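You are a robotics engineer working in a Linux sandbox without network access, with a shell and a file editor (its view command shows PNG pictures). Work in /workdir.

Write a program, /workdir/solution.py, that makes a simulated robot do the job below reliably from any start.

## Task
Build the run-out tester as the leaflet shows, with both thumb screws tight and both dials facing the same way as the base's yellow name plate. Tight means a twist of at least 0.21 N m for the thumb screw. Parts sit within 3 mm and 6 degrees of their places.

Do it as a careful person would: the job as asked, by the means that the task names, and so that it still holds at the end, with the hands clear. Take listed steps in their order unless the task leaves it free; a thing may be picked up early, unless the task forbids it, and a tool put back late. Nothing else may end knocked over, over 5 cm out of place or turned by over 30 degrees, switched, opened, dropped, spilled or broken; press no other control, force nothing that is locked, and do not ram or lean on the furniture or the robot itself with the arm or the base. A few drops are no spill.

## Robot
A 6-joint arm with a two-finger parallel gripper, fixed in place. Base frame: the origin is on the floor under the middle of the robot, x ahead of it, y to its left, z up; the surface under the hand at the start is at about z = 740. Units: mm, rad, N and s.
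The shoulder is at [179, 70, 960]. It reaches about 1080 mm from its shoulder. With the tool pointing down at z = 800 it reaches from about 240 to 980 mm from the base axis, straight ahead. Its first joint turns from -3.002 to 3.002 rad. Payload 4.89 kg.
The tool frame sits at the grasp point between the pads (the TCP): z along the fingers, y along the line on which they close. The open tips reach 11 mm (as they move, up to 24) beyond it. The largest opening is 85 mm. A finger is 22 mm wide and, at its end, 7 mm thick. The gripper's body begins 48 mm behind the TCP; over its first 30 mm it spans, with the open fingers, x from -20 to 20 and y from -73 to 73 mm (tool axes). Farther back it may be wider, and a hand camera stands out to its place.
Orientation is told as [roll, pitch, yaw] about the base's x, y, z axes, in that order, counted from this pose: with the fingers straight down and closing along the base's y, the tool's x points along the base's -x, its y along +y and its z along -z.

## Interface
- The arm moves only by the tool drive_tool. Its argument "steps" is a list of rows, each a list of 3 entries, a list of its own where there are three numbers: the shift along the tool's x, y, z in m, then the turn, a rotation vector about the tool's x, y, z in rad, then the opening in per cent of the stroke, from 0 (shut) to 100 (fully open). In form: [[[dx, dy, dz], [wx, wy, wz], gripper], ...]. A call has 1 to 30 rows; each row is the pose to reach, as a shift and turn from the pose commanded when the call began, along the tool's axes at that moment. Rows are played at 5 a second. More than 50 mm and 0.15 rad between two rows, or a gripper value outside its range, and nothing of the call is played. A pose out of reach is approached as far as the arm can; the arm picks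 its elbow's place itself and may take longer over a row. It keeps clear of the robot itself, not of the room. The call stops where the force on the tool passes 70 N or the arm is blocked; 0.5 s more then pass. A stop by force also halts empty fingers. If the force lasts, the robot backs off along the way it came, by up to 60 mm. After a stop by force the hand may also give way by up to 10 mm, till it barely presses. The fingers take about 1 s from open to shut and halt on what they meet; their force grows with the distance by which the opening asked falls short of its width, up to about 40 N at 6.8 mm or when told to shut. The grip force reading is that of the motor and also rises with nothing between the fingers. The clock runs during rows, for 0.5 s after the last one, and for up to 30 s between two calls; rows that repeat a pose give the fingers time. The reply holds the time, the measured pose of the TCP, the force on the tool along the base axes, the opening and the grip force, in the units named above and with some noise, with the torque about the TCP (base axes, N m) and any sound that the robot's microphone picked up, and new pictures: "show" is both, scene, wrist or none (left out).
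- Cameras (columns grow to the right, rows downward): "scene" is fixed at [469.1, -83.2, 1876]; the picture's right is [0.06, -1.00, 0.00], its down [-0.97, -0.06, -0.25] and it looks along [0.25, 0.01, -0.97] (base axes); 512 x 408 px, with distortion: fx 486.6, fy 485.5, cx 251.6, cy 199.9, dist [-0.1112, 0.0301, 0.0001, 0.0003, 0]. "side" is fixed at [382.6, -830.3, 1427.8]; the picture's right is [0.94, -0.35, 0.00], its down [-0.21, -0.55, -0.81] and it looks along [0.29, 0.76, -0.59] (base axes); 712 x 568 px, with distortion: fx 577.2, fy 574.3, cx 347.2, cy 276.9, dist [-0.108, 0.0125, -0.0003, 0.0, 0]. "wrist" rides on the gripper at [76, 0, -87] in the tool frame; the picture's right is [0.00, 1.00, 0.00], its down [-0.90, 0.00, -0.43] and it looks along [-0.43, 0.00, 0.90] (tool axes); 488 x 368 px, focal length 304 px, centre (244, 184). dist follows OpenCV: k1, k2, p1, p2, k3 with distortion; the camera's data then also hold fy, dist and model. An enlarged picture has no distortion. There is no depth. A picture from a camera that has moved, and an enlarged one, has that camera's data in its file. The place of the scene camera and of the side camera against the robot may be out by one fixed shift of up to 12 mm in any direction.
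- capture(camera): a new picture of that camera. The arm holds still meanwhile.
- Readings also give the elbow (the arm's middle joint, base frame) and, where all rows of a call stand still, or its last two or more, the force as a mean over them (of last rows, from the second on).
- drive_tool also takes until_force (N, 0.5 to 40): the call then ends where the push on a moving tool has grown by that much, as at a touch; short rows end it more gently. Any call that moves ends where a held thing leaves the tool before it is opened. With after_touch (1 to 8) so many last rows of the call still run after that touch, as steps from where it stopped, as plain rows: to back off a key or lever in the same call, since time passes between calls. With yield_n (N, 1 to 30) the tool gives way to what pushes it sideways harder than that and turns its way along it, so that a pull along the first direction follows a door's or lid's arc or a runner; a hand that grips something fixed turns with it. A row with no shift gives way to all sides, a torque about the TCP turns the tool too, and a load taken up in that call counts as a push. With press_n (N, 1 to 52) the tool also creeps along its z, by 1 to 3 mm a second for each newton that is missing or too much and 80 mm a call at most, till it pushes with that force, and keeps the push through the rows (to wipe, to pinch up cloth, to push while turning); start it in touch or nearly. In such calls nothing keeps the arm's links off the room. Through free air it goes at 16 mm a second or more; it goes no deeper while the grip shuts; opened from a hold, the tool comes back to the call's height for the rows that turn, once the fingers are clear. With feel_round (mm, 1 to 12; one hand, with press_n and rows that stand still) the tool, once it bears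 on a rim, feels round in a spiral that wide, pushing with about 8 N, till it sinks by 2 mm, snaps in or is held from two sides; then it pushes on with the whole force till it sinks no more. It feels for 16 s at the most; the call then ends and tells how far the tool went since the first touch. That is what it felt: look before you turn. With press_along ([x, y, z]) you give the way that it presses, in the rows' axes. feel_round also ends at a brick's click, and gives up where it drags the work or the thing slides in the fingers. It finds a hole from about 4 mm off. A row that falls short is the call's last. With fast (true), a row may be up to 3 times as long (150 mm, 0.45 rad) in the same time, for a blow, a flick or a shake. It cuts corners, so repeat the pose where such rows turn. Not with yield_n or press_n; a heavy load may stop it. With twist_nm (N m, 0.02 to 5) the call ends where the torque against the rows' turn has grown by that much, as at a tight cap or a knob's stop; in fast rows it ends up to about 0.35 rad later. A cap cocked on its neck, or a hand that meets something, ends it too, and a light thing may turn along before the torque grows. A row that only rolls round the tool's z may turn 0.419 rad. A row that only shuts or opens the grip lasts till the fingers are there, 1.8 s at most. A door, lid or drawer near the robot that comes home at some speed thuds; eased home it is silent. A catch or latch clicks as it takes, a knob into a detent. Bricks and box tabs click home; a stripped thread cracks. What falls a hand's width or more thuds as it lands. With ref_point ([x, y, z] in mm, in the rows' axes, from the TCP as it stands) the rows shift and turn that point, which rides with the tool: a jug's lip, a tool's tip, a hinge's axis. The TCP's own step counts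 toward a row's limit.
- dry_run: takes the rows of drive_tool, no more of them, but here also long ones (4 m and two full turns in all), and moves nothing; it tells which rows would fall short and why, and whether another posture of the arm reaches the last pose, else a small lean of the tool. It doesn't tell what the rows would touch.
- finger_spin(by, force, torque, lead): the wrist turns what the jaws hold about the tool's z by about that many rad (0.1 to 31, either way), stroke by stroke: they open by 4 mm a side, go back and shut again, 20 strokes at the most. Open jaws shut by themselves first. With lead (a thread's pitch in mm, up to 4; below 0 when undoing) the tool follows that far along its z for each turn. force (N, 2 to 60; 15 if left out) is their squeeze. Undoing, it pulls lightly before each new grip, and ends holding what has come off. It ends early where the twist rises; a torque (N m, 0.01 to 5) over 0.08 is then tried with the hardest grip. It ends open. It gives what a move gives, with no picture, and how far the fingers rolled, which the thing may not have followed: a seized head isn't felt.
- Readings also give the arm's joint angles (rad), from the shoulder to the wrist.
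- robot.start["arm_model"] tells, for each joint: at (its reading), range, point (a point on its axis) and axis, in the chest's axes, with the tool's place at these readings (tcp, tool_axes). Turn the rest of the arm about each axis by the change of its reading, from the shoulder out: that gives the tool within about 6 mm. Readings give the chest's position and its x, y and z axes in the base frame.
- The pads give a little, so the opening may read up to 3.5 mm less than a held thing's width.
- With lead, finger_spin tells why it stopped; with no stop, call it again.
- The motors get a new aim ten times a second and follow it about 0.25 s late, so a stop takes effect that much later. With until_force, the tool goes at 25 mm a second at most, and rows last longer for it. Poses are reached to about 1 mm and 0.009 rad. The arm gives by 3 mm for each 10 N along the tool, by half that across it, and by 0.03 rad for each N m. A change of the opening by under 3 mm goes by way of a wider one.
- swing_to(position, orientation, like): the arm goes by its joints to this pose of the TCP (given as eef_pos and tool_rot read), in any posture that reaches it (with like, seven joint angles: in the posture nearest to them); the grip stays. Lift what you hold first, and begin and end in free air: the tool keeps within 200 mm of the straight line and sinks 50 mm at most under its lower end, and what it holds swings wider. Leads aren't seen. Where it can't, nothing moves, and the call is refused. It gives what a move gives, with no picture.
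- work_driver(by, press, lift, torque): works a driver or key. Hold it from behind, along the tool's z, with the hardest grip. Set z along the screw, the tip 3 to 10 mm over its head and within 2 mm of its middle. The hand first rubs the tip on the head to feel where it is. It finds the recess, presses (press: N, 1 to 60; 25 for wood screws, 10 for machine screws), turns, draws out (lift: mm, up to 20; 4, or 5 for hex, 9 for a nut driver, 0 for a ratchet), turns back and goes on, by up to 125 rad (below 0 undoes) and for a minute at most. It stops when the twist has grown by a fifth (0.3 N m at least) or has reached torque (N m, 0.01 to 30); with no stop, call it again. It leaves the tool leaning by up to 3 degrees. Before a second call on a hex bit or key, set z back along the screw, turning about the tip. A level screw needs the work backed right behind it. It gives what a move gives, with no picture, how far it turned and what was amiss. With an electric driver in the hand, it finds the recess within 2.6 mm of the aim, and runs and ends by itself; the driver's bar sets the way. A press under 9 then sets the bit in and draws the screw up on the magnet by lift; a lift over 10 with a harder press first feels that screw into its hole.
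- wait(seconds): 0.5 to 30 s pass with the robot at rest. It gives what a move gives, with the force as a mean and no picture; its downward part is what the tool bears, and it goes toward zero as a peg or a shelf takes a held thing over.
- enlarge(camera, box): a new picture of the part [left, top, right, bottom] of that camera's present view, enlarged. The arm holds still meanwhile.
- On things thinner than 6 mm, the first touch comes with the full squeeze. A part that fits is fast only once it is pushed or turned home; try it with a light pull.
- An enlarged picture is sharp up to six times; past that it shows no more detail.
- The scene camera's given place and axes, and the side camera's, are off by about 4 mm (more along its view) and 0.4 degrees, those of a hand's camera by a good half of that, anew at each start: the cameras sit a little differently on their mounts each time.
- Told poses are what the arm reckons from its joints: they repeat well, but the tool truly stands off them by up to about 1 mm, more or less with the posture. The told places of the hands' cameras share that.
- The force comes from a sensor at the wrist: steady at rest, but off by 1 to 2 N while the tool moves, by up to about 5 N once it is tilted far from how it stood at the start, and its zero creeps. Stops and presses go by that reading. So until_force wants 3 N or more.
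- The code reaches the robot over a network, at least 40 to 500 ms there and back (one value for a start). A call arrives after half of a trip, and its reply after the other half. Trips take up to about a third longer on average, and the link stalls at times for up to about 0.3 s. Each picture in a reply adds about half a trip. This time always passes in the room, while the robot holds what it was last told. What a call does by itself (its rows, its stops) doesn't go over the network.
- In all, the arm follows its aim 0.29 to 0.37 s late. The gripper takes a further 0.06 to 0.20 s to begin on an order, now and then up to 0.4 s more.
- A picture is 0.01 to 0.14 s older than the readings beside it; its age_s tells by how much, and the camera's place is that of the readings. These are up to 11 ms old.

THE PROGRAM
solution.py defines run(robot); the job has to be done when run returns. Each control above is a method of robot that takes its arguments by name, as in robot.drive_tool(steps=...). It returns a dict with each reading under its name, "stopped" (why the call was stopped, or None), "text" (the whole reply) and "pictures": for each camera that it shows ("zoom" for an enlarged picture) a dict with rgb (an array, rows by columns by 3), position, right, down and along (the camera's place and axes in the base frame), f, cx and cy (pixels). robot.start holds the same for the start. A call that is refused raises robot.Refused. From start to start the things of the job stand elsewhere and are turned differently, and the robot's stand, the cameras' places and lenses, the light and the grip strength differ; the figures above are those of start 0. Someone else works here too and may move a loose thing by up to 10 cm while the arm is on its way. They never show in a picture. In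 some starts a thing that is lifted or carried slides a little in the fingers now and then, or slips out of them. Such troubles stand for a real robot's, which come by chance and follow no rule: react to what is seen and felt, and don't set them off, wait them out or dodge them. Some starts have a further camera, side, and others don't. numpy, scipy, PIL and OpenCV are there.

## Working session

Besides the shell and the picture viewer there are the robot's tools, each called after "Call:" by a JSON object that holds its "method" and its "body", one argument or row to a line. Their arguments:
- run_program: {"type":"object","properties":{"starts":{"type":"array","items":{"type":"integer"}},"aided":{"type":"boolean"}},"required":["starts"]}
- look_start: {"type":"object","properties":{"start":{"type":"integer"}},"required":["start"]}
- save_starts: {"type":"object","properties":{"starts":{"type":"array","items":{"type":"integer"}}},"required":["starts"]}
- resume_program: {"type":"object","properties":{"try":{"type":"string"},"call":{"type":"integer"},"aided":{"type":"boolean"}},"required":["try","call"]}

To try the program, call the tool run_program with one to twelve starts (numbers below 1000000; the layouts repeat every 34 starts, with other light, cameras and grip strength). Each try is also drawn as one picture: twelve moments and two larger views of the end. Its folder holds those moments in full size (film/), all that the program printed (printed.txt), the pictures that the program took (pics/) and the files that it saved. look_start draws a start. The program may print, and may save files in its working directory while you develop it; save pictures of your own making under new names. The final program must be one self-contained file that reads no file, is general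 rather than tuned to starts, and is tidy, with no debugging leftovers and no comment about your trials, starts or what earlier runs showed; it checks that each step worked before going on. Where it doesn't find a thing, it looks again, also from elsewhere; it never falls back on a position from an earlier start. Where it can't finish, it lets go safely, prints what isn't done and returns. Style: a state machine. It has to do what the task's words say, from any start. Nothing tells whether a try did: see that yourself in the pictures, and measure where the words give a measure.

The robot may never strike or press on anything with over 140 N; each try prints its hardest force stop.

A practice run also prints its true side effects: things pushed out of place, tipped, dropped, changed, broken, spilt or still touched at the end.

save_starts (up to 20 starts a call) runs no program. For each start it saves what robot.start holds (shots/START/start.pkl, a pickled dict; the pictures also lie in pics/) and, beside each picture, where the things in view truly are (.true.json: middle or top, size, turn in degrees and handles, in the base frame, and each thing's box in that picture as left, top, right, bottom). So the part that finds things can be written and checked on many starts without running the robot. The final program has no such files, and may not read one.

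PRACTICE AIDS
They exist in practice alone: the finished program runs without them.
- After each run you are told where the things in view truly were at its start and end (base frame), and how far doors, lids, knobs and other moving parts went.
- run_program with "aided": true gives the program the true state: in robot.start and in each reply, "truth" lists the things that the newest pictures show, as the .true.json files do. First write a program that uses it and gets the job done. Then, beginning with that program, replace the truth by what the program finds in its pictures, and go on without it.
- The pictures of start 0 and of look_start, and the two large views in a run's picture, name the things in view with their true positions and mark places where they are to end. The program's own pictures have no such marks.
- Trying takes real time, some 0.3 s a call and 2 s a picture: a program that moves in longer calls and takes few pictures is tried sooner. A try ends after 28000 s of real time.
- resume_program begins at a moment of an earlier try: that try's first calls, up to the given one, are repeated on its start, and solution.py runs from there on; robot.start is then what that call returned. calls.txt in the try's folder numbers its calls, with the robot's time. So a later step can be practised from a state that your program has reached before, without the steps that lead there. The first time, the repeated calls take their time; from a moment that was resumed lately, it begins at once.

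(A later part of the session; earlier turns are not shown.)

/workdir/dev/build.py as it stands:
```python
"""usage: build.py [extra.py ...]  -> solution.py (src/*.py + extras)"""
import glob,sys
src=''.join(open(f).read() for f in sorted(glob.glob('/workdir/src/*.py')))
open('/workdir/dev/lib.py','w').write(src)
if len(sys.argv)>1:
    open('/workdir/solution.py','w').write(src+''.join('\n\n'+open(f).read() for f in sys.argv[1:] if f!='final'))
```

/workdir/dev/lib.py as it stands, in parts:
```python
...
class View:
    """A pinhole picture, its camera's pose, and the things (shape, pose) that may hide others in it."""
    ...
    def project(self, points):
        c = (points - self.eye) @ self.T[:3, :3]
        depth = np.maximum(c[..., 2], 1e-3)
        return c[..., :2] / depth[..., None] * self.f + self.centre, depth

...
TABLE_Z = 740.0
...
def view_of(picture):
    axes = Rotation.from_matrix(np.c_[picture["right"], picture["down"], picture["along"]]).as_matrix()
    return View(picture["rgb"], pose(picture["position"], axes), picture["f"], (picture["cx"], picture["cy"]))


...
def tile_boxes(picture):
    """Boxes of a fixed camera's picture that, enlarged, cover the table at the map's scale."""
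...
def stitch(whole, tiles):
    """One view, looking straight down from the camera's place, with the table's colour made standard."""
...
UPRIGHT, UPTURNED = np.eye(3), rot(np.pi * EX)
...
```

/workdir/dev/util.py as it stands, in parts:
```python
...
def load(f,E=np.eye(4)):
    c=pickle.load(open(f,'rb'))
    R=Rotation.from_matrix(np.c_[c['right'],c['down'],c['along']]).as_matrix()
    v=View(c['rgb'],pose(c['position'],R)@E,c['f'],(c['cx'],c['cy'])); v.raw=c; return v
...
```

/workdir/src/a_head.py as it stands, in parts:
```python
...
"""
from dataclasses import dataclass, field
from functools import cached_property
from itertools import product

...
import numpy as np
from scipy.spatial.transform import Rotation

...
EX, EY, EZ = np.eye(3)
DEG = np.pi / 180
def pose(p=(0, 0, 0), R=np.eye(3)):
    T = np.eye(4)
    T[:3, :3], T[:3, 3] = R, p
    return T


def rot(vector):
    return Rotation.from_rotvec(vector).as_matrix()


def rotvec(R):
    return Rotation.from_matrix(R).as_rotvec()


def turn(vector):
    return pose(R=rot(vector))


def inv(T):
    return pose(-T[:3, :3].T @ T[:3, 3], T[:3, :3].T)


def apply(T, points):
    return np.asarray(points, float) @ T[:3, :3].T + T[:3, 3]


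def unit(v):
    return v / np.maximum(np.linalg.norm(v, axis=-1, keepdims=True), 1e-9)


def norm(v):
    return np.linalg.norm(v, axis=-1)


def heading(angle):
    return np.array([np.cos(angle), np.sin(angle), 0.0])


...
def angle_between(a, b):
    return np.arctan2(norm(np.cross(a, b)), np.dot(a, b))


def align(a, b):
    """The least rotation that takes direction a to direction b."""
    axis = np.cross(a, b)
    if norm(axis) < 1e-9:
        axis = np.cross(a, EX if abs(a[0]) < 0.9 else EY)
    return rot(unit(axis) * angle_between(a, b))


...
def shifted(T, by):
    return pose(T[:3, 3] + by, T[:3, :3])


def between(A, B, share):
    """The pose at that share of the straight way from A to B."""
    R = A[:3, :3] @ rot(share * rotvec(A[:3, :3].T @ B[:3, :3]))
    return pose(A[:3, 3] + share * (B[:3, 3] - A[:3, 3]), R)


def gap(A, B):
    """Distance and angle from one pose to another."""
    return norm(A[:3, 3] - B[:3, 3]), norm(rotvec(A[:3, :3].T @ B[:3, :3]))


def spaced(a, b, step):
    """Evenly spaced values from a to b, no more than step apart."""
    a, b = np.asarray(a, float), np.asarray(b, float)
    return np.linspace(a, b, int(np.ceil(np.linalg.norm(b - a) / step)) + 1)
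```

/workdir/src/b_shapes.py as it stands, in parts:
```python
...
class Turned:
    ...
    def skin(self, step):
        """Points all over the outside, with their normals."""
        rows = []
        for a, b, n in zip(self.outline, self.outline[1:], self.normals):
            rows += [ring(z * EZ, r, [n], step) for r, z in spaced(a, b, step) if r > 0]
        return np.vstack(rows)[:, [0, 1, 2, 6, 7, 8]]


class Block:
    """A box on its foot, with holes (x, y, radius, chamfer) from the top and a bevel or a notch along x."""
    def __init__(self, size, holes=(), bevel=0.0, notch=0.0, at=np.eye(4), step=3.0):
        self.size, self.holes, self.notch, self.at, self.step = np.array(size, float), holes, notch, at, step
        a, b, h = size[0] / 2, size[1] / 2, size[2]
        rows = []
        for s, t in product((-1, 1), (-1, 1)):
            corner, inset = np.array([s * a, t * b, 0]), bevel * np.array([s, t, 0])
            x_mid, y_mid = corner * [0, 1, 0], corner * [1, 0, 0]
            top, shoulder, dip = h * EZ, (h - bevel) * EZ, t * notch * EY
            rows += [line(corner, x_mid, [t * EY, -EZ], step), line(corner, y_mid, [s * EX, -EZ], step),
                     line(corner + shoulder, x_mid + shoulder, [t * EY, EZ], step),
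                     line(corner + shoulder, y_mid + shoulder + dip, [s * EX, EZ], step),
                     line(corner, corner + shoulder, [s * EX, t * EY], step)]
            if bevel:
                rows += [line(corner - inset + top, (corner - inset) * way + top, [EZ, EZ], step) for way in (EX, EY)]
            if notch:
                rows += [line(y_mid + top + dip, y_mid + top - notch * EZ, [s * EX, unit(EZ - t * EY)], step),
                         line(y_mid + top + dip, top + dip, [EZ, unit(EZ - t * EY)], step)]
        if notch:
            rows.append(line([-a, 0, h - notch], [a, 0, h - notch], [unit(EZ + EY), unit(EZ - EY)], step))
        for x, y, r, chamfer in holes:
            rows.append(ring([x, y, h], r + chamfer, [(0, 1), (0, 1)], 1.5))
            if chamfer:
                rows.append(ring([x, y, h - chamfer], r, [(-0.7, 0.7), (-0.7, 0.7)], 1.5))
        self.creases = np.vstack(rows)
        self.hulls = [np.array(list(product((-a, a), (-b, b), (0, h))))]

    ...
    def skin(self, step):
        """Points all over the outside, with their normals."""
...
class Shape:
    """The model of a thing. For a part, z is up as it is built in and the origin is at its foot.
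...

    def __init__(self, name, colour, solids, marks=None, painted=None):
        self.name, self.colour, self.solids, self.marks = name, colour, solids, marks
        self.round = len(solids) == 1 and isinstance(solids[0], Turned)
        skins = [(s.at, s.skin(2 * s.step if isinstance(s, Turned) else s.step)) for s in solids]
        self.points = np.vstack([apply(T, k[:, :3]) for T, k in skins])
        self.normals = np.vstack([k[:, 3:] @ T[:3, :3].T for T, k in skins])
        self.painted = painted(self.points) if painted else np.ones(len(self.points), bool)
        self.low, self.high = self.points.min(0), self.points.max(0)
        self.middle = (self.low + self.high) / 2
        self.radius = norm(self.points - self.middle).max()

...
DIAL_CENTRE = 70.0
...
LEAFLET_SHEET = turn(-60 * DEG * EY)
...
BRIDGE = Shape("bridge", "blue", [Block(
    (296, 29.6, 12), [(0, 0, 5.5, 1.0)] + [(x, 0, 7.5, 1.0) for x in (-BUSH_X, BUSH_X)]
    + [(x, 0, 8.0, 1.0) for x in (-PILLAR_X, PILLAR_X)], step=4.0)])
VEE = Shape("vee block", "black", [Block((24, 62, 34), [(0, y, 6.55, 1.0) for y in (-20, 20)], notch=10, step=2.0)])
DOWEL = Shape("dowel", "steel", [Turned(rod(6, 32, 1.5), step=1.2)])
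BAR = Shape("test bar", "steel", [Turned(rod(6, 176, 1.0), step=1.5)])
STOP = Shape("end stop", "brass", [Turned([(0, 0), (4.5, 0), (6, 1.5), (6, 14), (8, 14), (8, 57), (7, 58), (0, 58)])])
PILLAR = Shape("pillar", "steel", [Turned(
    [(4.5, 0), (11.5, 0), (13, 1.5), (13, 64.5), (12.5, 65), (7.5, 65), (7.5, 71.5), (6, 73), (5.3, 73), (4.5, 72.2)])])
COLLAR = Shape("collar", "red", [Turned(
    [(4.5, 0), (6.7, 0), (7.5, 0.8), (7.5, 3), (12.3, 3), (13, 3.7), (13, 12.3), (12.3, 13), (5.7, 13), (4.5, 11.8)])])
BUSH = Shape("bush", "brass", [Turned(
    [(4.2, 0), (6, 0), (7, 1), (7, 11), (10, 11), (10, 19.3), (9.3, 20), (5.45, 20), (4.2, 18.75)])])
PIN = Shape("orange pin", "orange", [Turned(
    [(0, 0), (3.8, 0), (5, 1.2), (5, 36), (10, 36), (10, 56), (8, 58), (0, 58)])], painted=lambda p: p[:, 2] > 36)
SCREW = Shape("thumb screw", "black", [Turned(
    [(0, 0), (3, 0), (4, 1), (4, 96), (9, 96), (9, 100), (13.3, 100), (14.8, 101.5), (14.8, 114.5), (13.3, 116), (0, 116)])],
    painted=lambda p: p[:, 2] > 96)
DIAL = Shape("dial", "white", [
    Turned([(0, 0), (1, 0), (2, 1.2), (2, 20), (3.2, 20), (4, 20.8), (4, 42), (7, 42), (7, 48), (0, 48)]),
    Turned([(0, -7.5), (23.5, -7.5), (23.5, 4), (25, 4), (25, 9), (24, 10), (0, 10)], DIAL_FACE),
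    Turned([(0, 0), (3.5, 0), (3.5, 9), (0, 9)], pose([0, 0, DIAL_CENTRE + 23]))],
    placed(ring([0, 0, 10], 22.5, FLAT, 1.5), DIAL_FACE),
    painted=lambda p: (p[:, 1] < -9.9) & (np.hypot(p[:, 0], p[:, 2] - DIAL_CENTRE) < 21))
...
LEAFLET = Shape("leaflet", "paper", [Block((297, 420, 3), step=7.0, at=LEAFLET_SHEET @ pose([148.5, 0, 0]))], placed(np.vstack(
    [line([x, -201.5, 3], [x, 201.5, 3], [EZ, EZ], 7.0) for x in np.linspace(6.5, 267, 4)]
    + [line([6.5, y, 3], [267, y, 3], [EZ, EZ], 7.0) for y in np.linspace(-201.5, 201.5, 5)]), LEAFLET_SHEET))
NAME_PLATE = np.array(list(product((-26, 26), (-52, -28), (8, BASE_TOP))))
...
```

```bash
cd /workdir; cat > src/e_arm.py <<'E'


# ---------------------------------------------------------------- the arm

UPPER_ARM, FOREARM, SIDESTEP, WRIST, HAND = 425.0, 392.0, 134.0, 100.0, 242.0
JOINT_LOW, JOINT_HIGH = np.array([(-2.9, 2.9), (-1.55, 1.85), (0.22, 2.7), (-1.05, 4.65), (0.35, 2.8), (-2.97, 2.97)]).T
TOOL_DOWN = np.diag([-1.0, 1.0, -1.0])
STROKE = 85.0
ROW_SHIFT, ROW_TURN = 42.0, 0.11


def dot(a, b):
    return (a * b).sum(-1)


def plane_axes(q1):
    """Outward along the arm's plane, and across it."""
    c, s = np.cos(q1), np.sin(q1)
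    return np.stack([c, s, 0 * c], -1), np.stack([-s, c, 0 * c], -1)


class Linkage:
    """The arm's kinematics with the elbow up, for one pose or posture or for many."""

    def __init__(self, shoulder):
        self.shoulder = shoulder

    def joints(self, T):
        """The joint angles for a tool pose; not a number where it is out of reach."""
        x, z = T[..., :3, 0], T[..., :3, 2]
        w = T[..., :3, 3] - HAND * z - self.shoulder
        with np.errstate(invalid="ignore"):
            far = np.hypot(w[..., 0], w[..., 1])
            q1 = np.arctan2(w[..., 1], w[..., 0]) - np.arcsin(SIDESTEP / np.where(far > 200, far, np.nan))
            out, across = plane_axes(q1)
            link = unit(np.cross(z, across))
            ahead, up = dot(w - WRIST * link, out), (w - WRIST * link)[..., 2]
            q3 = np.arccos((ahead ** 2 + up ** 2 - UPPER_ARM ** 2 - FOREARM ** 2) / (2 * UPPER_ARM * FOREARM))
            q2 = np.arctan2(ahead, up) - np.arctan2(FOREARM * np.sin(q3), UPPER_ARM + FOREARM * np.cos(q3))
            q4 = q2 + q3 + np.arctan2(link[..., 2], dot(link, out))
            q = np.stack([q1, q2, q3, q4, np.arccos(dot(z, across)), np.arctan2(dot(np.cross(x, link), z), -dot(link, x))], -1)
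            return np.where(np.all((q > JOINT_LOW) & (q < JOINT_HIGH), -1, keepdims=True), q, np.nan)

    def chain(self, q):
        """The tool's pose, and points along the forearm and the wrist."""
        out, across = plane_axes(q[..., 0])
        q2, q3, q4, q5, q6 = (q[..., i, None] for i in range(1, 6))
        elbow = self.shoulder + UPPER_ARM * (np.sin(q2) * out + np.cos(q2) * EZ)
        wrist = elbow + FOREARM * (np.sin(q2 + q3) * out + np.cos(q2 + q3) * EZ)
        link = np.cos(q2 + q3 - q4) * out - np.sin(q2 + q3 - q4) * EZ
        centre = wrist + SIDESTEP * across + WRIST * link
        z = np.cos(q5) * across - np.sin(q5) * np.cross(link, across)
        x = -np.cos(q6) * link - np.sin(q6) * np.cross(z, link)
        T = np.zeros((*q.shape[:-1], 4, 4))
        T[..., :3, :], T[..., 3, 3] = np.stack([x, np.cross(z, x), z, centre + HAND * z], -1), 1
        points = [wrist + share * (elbow - wrist) for share in np.linspace(0, 1, 8)]
        points += [wrist + side * across for side in (-10, 45, 90, 145)]
        points += [centre + along * link for along in (-50, 12)] + [centre + along * z for along in (-12, 45, 80)]
        return T, np.stack(points, -2)


def tip_reach(width):
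    """How far the fingertips stand out beyond the TCP at an opening."""
    return np.sqrt(57.5 ** 2 - (width / 2 - 5.7) ** 2) - 33


def hand_boxes(width):
    """Boxes (low and high corner) round the half of the hand with positive y; the first two are the finger."""
    y, tip = width / 2, tip_reach(width)
    return np.array([[(-11, y, tip - 20), (11, y + 7.5, tip)], [(-11.5, y, tip - 38), (11.5, y + 14, tip - 20)],
                     [(-14, y + 2, tip - 57), (14, y + 31, tip - 33)], [(-20, y + 3, -50), (20, y + 31, tip - 40)],
                     [(-20, 0, -95), (20, 73, -48)], [(-38, 0, -160), (38, 40, -80)], [(-65, 0, -135), (82, 22, -100)],
                     [(61, 0, -120), (103, 20, -79)]])


@lru_cache(64)
def hand_shape(width):
    """The fingers as a thing that hides others from the hand camera."""
    boxes = hand_boxes(width)[:4] + [[-0.8, -0.3, 0], [0.8, 1, 0.8]]
    return Shape("hand", "black", [Block(high - low, step=20, at=pose([0, side * (low[1] + high[1]) / 2, low[2]]))
                                   for (low, high), side in product(boxes, (-1, 1))])


class Arm:
    """Moves the tool to poses in the base frame and keeps the latest readings."""

    def __init__(self, robot):
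        self.robot, start = robot, robot.start
        self.linkage = Linkage(np.add(start["chest position"], start["arm_model"]["point"][0]))
        self.read(start)
        self.goal, self.opening, self.in_step = self.T, self.width, True
        self.lens = view_of(start["pictures"]["wrist"])
        self.mount = inv(self.T) @ self.lens.T

    def read(self, reply):
        self.T = pose(reply["eef_pos"], Rotation.from_euler("xyz", reply["tool_rot"]).as_matrix() @ TOOL_DOWN)
        self.q = np.delete(reply["joint angles"], 2)
        self.width, self.force = reply["width"], np.array(reply["contact_force"])
        self.stopped, self.text = reply["stopped"], reply["text"]

    def drive(self, poses, rest=1, **options):
        """Plays poses as rows. Tells whether all were played."""
        poses = [*poses, *[poses[-1]] * rest]
        while poses:
            steps = [inv(self.goal) @ T for T in poses[:30]]
            count = max(1, np.argmax([norm(rotvec(s[:3, :3])) > 2.4 for s in steps] + [True]))
            rows = [[(s[:3, 3] / 1000).tolist(), rotvec(s[:3, :3]).tolist(), float(100 * self.opening / STROKE)]
                    for s in steps[:count]]
            self.read(self.robot.drive_tool(steps=rows, **options))
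            self.goal, poses = poses[count - 1], poses[count:]
            if self.stopped or "press_n" in options or "yield_n" in options:
                self.goal, self.in_step = self.T, False
            if self.stopped:
                return False
        return True

    def settle(self):
        """Brings the pose that the rows count from in line with the readings; for use in free air."""
        self.goal, self.in_step = between(self.goal, self.T, 0.5 if self.in_step else 1.0), True

    def line(self, T, step=25.0, **options):
        """Moves the tool straight to a pose."""
        distance, angle = gap(self.goal, T)
        count = int(max(distance / step, angle / ROW_TURN)) + 1
        return self.drive([between(self.goal, T, (i + 1) / count) for i in range(count)], **options)

    def grip(self, opening):
        if abs(opening - self.opening) > 0.5:
            self.opening = float(np.clip(opening, 0, STROKE))
            self.drive([self.goal], rest=0)

    def spin(self, **options):
        self.read(self.robot.finger_spin(**options))
        self.goal, self.opening, self.in_step = self.T, self.width, False

    def photo(self, points=None, margin=12.0):
        """A picture of the hand camera, enlarged round these points if any are given."""
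        lens = View(self.lens.rgb, self.T @ self.mount, self.lens.f, self.lens.centre)
        size, corner = lens.size, np.zeros(2)
        if points is not None:
            uv, depth = lens.project(points)
            room = margin * lens.f / np.median(depth)
            low, high = np.clip(uv.min(0) - room, 0, size), np.clip(uv.max(0) + room, 0, size)
            size = lens.size * np.clip(((high - low) / lens.size).max(), 0.2, 1)
            corner = np.clip((low + high - size) / 2, 0, lens.size - size)
        if size[0] > 0.9 * lens.size[0]:
            picture = self.robot.capture(camera="wrist")["pictures"]["wrist"]
        else:
            picture = self.robot.enlarge(camera="wrist", box=[int(c) for c in (*corner, *(corner + size))])["pictures"]["zoom"]
        hand = hand_shape(round(self.width + 1.5 * (self.opening < self.width - 3)))
        return View(picture["rgb"], lens.T, picture["f"], (picture["cx"], picture["cy"]), [(hand, self.T)])

    def scene_map(self):
        whole = self.robot.capture(camera="scene")["pictures"]["scene"]
        return stitch(whole, [view_of(self.robot.enlarge(camera="scene", box=box)["pictures"]["zoom"])
                              for box in tile_boxes(whole)])
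E
cat > src/f_plan.py <<'E'


# ---------------------------------------------------------------- choosing grasps and ways

STANDOFF = 55.0
MOST_TILT = 60 * DEG
LINK_RADIUS = 56.0


def on_axis(low, high):
    return spaced((0, 0, low), (0, 0, high), 1.0)


def on_face(a, b):
    return np.array(list(product(*(spaced(p, q, 2.5) for p, q in zip(a, b)))))


# Where a part can be gripped: the points between the pads, the line of closing, the width, and spots with their costs.
GRIPS = {
    DOWEL: [(on_axis(1.5, 30.5), EY, 12, {(0, 0, 26): 0})],
    BAR: [(on_axis(1, 175), EY, 12, {(0, 0, 88 + z): abs(z) / 25 for z in (0, -18, 18, -36, 36, -65, 65)})],
    STOP: [(on_axis(14, 57), EY, 16, {(0, 0, 49): 0, (0, 0, 35): 0.3})],
    PILLAR: [(on_axis(1.5, 64.5), EY, 26, {(0, 0, 54): 0, (0, 0, 38): 0.3})],
    COLLAR: [(on_axis(3.7, 12.3), EY, 26, {(0, 0, 9): 0})],
    BUSH: [(on_axis(11, 19.3), EY, 20, {(0, 0, 16): 0})],
    PIN: [(on_axis(36, 56), EY, 20, {(0, 0, 48): 0})],
    SCREW: [(on_axis(101.5, 114.5), EY, 29.6, {(0, 0, 108): 0}), (on_axis(20, 94), EY, 8, {(0, 0, 78): 1.5})],
    VEE: [(on_face((0, -12, 2), (0, 12, 24)), EX, 24, {(0, 0, 20): 0}),
          (on_face((-11, 0, 2), (11, 0, 33)), EY, 62, {(0, 0, 24): 0.5})],
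    BRIDGE: [(on_face((-90, 0, 0.5), (90, 0, 11.5)), EY, 29.6, {(x, 0, 7): abs(x) / 15 for x in (0, -20, 20, -45, 45)})],
    DIAL: [(spaced((0, -9, DIAL_CENTRE), (0, 5, DIAL_CENTRE), 1.0), rot(a * DEG * EY) @ EX, 50, {(0, -4, DIAL_CENTRE): abs(a) / 100})
           for a in (0, -20, 20, -40, 40, -60, 60)]
    + [(on_face((-15, 0, 55), (15, 0, 85)) - 1.25 * EY, EY, 17.5, {(0, -1.25, 78): 0.3})],
}


@lru_cache(None)
def grasps_of(shape):
    """The grasps of a part: the tool's poses in the part's frame, their widths and their costs."""
    spots = np.array(list(product((0, -3, 3, -6, 6, -8, 8), (2.5, 4, 5.5, 7, 9, 12))))
    poses, widths, costs = [], [], []
    for contact, closing, width, anchors in GRIPS[shape]:
        ideal = min(16, norm(np.ptp(contact, axis=0)))
        for (anchor, extra), sign, angle in product(anchors.items(), (1,) if shape.round else (1, -1), np.arange(0, 360, 7.5)):
            y = sign * closing
            z = rot(angle * DEG * y) @ unit(y * y[2] - EZ)
            R = np.c_[np.cross(y, z), y, z]
            local = (contact[norm(contact - anchor) < 30] - anchor) @ R
            for x, depth in spots:
                inside = np.minimum(11 - abs(local[:, 0] + x), depth - local[:, 2])
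                length = norm(np.ptp(local[inside > 0.5], axis=0)) if inside.max() > 3 else 0
                if length >= min(7, 0.75 * ideal):
                    poses.append(pose(anchor - R @ [x, 0, tip_reach(width) - depth], R))
                    widths.append(width)
                    costs.append(extra + 3 * max(0, 1 - inside.max() / 8) + 3 * max(0, 1 - length / ideal)
                                 + 0.03 * abs(x) + 0.01 * abs(depth - 9))
    return np.array(poses), np.array(widths), np.array(costs)


def twins(shape, T):
    """The poses in which a part looks as it does in this one."""
    if shape.round:
        level = unit(np.cross(EZ, T[:3, 2])) if abs(T[2, 2]) < 0.9 else T[:3, 1]
        T = T @ turn(np.arctan2(-level @ T[:3, 0], level @ T[:3, 1]) * EZ)
    poses = [T @ turn(a * DEG * EZ) for a in range(0, 360, 10 if shape.round else 180 if shape in (VEE, BRIDGE) else 360)]
    if shape in (DOWEL, BAR):
        poses += [P @ pose(2 * shape.middle, UPTURNED) for P in poses]
    return np.array(poses)


def box_distances(points, boxes):
    """For each point, the distance to the nearest box."""
    outside = np.maximum(np.maximum(boxes[:, None, 0] - points, points - boxes[:, None, 1]), 0)
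    return np.sqrt(np.einsum("ijk,ijk->ij", outside, outside).min(0))


def hand_distances(points, T, width):
    local = (points - T[:3, 3]) @ T[:3, :3]
    local[:, 1] = abs(local[:, 1])
    return box_distances(local, hand_boxes(width))


def hand_lowest(T, width, boxes=slice(None)):
    """The height of the hand's lowest corner, for one pose or many."""
    b = hand_boxes(width)[boxes]
    up = T[..., 2, :3] * np.where((T[..., 2, 1:2] > 0) & (EY > 0), -1, 1)
    return T[..., 2, 3] + (up @ b.mean(1).T - abs(up) @ (b[:, 1] - b[:, 0]).T / 2).min(-1)


class Room:
    """The things on the table as points to keep clear of."""

    def __init__(self, linkage, things):
        self.linkage, self.things = linkage, things
        self.points = np.vstack([t.points for t in things])
        self.owners = np.concatenate([np.full(len(t.shape.points), i) for i, t in enumerate(things)])
        self.coarse = np.unique(np.floor(self.points / 7), axis=0, return_index=True)[1]
        self.tree = cKDTree(self.points[self.coarse])

    def link_clearance(self, links):
        return min(self.tree.query(links)[0].min(), links[:, 2].min() - TABLE_Z) - LINK_RADIUS

    def clearance(self, q, width, held=None):
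        """How far arm, hand and held thing (shape, pose in the tool) are from all things, and how high the lowest of them is."""
        T, links = self.linkage.chain(q)
        near = self.tree.data[self.tree.query_ball_point(T[:3, 3], 230)]
        clear, low = hand_distances(near, T, width).min(initial=100), hand_lowest(T, width)
        if held:
            points = apply(T @ held[1], held[0].points[::7])
            clear, low = min(clear, self.tree.query(points)[0].min()), min(low, points[:, 2].min())
        return min(clear, self.link_clearance(links), low - TABLE_Z), low - TABLE_Z

    def raised(self, q, height):
        angle = height / max(norm((self.linkage.chain(q)[0][:3, 3] - self.linkage.shoulder)[:2]), 400)
        return np.clip(q - angle * np.array([0, 1, 0, 1, 0, 0]), JOINT_LOW, JOINT_HIGH)

    def rows(self, knots):
        """Postures along a way through these, a row apart, with a gentle start and end."""
        fine = np.vstack([knots[:1]] + [spaced(a, b, 0.01)[1:] for a, b in zip(knots, knots[1:])] + [knots[-1:]])
        T = self.linkage.chain(fine)[0]
        turns = np.linalg.norm(np.diff(T[:, :3, :3], axis=0), axis=(1, 2)) / np.sqrt(2)
        way = np.r_[0, np.cumsum(np.maximum(norm(np.diff(T[:, :3, 3], axis=0)) / ROW_SHIFT, turns / ROW_TURN) + 1e-9)]
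        speeds = np.minimum(1, 0.35 * np.minimum(*(np.arange(1, int(way[-1]) + 4)[::k] for k in (1, -1))))
        at = np.cumsum(speeds) / speeds.sum() * way[-1]
        return np.stack([np.interp(at, way, joint) for joint in fine.T], 1)

    def route(self, start, end, width, held=None):
        """Tool poses of a way between two postures that rises clear of everything, or None."""
        ends = [(self.linkage.chain(q)[0][:3, 3], *self.clearance(q, width, held)) for q in (start, end)]
        best, best_poses = -np.inf, None
        for lifts in sorted(product((0, 70, 150, 260), repeat=2), key=sum):
            postures = self.rows([start, self.raised(start, lifts[0]), self.raised(end, lifts[1]), end])
            poses, slack = self.linkage.chain(postures)[0], 0
            for q, T in zip(postures, poses):
                clear, low = self.clearance(q, width, held)
                wanted = np.min([(30, 100)] + [(c - 3 + 0.25 * d, h - 6 + 0.4 * d)
                                               for p, c, h in ends for d in [norm((T[:3, 3] - p)[:2])]], 0)
                slack = min(slack, clear - wanted[0], (low - wanted[1]) / 3)
                if clear < min(6, ends[0][1] - 1, ends[1][1] - 1) or slack < best:
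                    slack = -np.inf
                    break
            if slack > best:
                best, best_poses = slack, poses
            if best >= 0:
                break
        return best_poses

    def viewpoint(self, target, distance, slant, mount, q, width, avoid=None):
        """A tool pose from which the camera sees a point at about that slant, and not along the direction to avoid."""
        sights = [-EZ] + [np.sin(s) * heading(a) - np.cos(s) * EZ
                          for s, a in product(np.arange(10, 51, 10) * DEG, np.arange(0, 360, 20) * DEG)]
        options = []
        for sight in sights:
            eye = target - distance * sight
            along = np.clip((self.tree.data - target) @ -sight, 25, distance)
            hidden = np.clip(1 - norm(self.tree.data - target + along[:, None] * sight).min() / 22, 0, 1)
            cost = 3 * abs(angle_between(sight, -EZ) - slant) + 5 * hidden
            cost += 0 if avoid is None else 6 * max(0, 35 * DEG - angle_between(sight, avoid))
            poses = np.array([pose(eye, align(EZ, sight) @ rot(a * DEG * EZ)) @ inv(mount) for a in range(0, 360, 20)])
            options += [(cost + 0.2 * norm(p - q) + max(0, 0.9 + T[2, 2]), T, p) for T, p in zip(poses, self.linkage.joints(poses))
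                        if np.isfinite(p[0]) and -T[2, 2] > np.cos(MOST_TILT)]
        return next((T for _, T, p in sorted(options, key=lambda o: o[0]) if self.clearance(p, width)[0] > 30), None)


@dataclass
class Stance:
    """The tool's pose and opening where it takes or leaves a part."""
    cost: float
    T: np.ndarray
    opening: float


class Site:
    """A part in a pose, and how well the hand can get at it there with each grasp.

    floor is the height that the fingers must stay over; plays are the openings beyond the part's width, with their costs.
    """

    def __init__(self, room, shape, T, floor, plays):
        self.room, self.shape, self.T, self.plays = room, shape, T, plays
        self.grasps, self.widths, _ = grasps_of(shape)
        self.twins, self.stances, self.trials = twins(shape, T), {}, 0
        up = np.einsum("sj,gj->gs", self.twins[:, 2, :3], -self.grasps[:, :3, 2])
        g, s = np.nonzero(up > np.cos(MOST_TILT))
        poses = self.twins[s] @ self.grasps[g]
        over = np.zeros(len(g))
        for width in np.unique(self.widths):
            mine = self.widths[g] == width
            over[mine] = np.min([hand_lowest(poses[mine], w, slice(2)) - floor for w in (width, width + max(plays))]
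                                + [hand_lowest(poses[mine], width, slice(2, None)) - TABLE_Z - 6], 0)
        g, s, poses, over = (a[over > 1.0] for a in (g, s, poses, over))
        q, above = room.linkage.joints(poses), room.linkage.joints(poses + pose(STANDOFF * EZ) - np.eye(4))
        cost = (1.5 * (np.arccos(np.minimum(up[g, s], 1)) / MOST_TILT) ** 2 + 0.6 * np.clip(3 - over, 0, None)
                + 3 * np.clip(0.5 - np.minimum(q[:, 2], above[:, 2]), 0, None) + 0.04 * q[:, 5] ** 2 + 3 * abs(poses[:, 2, 1]))
        self.bounds = np.full(up.shape, np.inf)
        self.bounds[g, s] = np.nan_to_num(cost, nan=np.inf)
        self.least = self.bounds.min(1)
        far = norm(room.points - apply(T, shape.middle)) - shape.radius
        keep = far < 45
        keep[room.coarse] |= far[room.coarse] < 170
        self.points, self.owners = room.points[keep], room.owners[keep]
        self.starts = np.unique(self.owners, return_index=True)[1]
        self.allowance = np.clip((far[keep] - 30) / 10, 0, 4) + 6 * np.array([t.shape is LEAFLET for t in room.things])[self.owners]
        self.own = apply(T, shape.points)

    def crowding(self, T, opening):
        """The cost of the hand's nearness to other things on its way down to a pose."""
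        self.trials += 1
        nearest = np.full(len(self.starts), np.inf)
        for rise in (0, 14, 34):
            above = shifted(T, rise * EZ)
            if len(self.starts):
                nearest = np.minimum(nearest, np.minimum.reduceat(hand_distances(self.points, above, opening) - self.allowance, self.starts))
            if nearest.min(initial=9) < 1.2 or hand_distances(self.own, above, opening).min() < 1.5:
                return np.inf
        if self.room.link_clearance(self.room.linkage.chain(self.room.linkage.joints(T))[1]) < 6:
            return np.inf
        return 2 * (np.clip((8 - nearest) / 6.8, 0, None) ** 2).sum()

    def stance(self, g):
        """The best way to stand at the part with grasp number g."""
        if g not in self.stances:
            best = Stance(np.inf, None, 0)
            if hand_distances(self.shape.points, self.grasps[g], self.widths[g] + 1.2).min() > 0.2:
                for s, (play, extra) in product(np.argsort(self.bounds[g]), self.plays.items()):
                    if self.bounds[g, s] + extra < best.cost - 0.1:
                        T, opening = self.twins[s] @ self.grasps[g], min(self.widths[g] + play, STROKE)
                        best = min(best, Stance(self.bounds[g, s] + extra + self.crowding(T, opening), T, opening), key=lambda o: o.cost)
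            self.stances[g] = best
        return self.stances[g]


TAKING, LEAVING = {16: 0, 10: 0.5, 6: 1.5}, {10: 0, 6: 0.4}


@dataclass
class Move:
    """One grasp that takes a part from one site to another."""
    cost: float
    width: float
    take: Stance
    leave: Stance
    target: np.ndarray


def best_move(source, target, patience=4000):
    """The cheapest move between two sites that a bounded search finds, or None."""
    own = grasps_of(source.shape)[2]
    bounds, best = own + source.least + target.least, None
    limit = source.trials + target.trials + patience
    order = np.argsort(bounds + np.random.default_rng(0).exponential(0.25, len(bounds)) * (bounds > bounds.min() + 0.3))
    for g in order[np.isfinite(bounds[order])]:
        if source.trials + target.trials > limit:
            break
        if bounds[g] < (best.cost - 0.1 if best else np.inf) and np.isfinite(source.stance(g).cost):
            cost = own[g] + source.stance(g).cost + target.stance(g).cost
            if cost < (best.cost if best else np.inf):
                best = Move(cost, source.widths[g], source.stance(g), target.stance(g), target.T)
                limit = min(limit, source.trials + target.trials + patience // 4)
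    return best
E
python3 - <<'E'
s=open('/workdir/src/a_head.py').read()
s=s.replace("from dataclasses import dataclass, field\nfrom functools import cached_property\n","from dataclasses import dataclass\nfrom functools import cached_property, lru_cache\n").replace("from scipy.spatial.transform","from scipy.spatial import cKDTree\nfrom scipy.spatial.transform")
open('/workdir/src/a_head.py','w').write(s)
s=open('/workdir/src/b_shapes.py').read()
s=s.replace("skins = [(s.at, s.skin(2 * s.step if isinstance(s, Turned) else s.step)) for s in solids]","skins = [(s.at, s.skin(spacing)) for s in solids]")
s=s.replace("marks=None, painted=None):","marks=None, painted=None, spacing=3.0):")
s=s.replace("self.size, self.holes, self.notch, self.at, self.step = np.array(size, float), holes, notch, at, step","self.size, self.holes, self.notch, self.at = np.array(size, float), holes, notch, at")
s=s.replace("for y in np.linspace(-201.5, 201.5, 5)]), LEAFLET_SHEET))","for y in np.linspace(-201.5, 201.5, 5)]), LEAFLET_SHEET), spacing=7.0)")
open('/workdir/src/b_shapes.py','w').write(s)
s=open('/workdir/src/e_arm.py').read()
s=s.replace("for (low, high), side in product(boxes, (-1, 1))])","for (low, high), side in product(boxes, (-1, 1))], spacing=20.0)")
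open('/workdir/src/e_arm.py','w').write(s)
E
python3 dev/build.py; cat > /tmp/g.py <<'E'
import sys,time; sys.path.insert(0,'/workdir/dev')
t=time.time()
from util import *
print('import',time.time()-t)
L=Linkage(np.array([60,0,960.]))
for f in sorted(glob.glob('runs/006_start2/*.pkl'))[::7]:
    l=pickle.load(open(f,'rb'))['last']; T=pose(l['eef_pos'],Rotation.from_euler('xyz',l['tool_rot']).as_matrix()@TOOL_DOWN)
    q=np.delete(l['joint angles'],2); print((L.joints(T)-q)*1000, gap(L.chain(q)[0],T), gap(L.chain(L.joints(T))[0],T)[0])
for sh in GRIPS:
    t=time.time(); print(sh.name,len(sh.points),len(grasps_of(sh)[0]),'%.1f'%(time.time()-t))
E
python3 /tmp/g.py
```

```text
import 0.5742940902709961
[ 0.44 -1.04  1.39  2.29  0.23  1.66] (np.float64(0.30678984217720784), np.float64(0.0022994475237508075)) 1.0247593068766006e-13
[ 0.88 -0.1  -0.46 -0.44 -1.96 -1.14] (np.float64(1.1457451079110794), np.float64(0.0025077409993961965)) 1.6077746776921858e-13
[-0.79  0.19 -0.79  1.44 -0.2  -0.79] (np.float64(0.9567389483216544), np.float64(0.0020520854317164355)) 1.4210854715202004e-14
[-0.93  0.23  0.78  1.01 -0.2   2.07] (np.float64(0.5786102306860913), np.float64(0.00300690584211815)) 1.1457157353758233e-13
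[-0.04 -0.46  0.73  1.83 -1.57  0.01] (np.float64(0.5001675044511521), np.float64(0.0022155260732521142)) 1.1368683772161603e-13
dowel 228 1835 0.1
test bar 804 13560 0.5
end stop 472 3874 0.2
pillar 963 3864 0.2
collar 455 1717 0.1
bush 343 1727 0.1
orange pin 487 1937 0.1
thumb screw 980 3869 0.2
vee block 890 8064 0.3
bridge 2632 20160 0.9
dial 1546 30310 1.2
```

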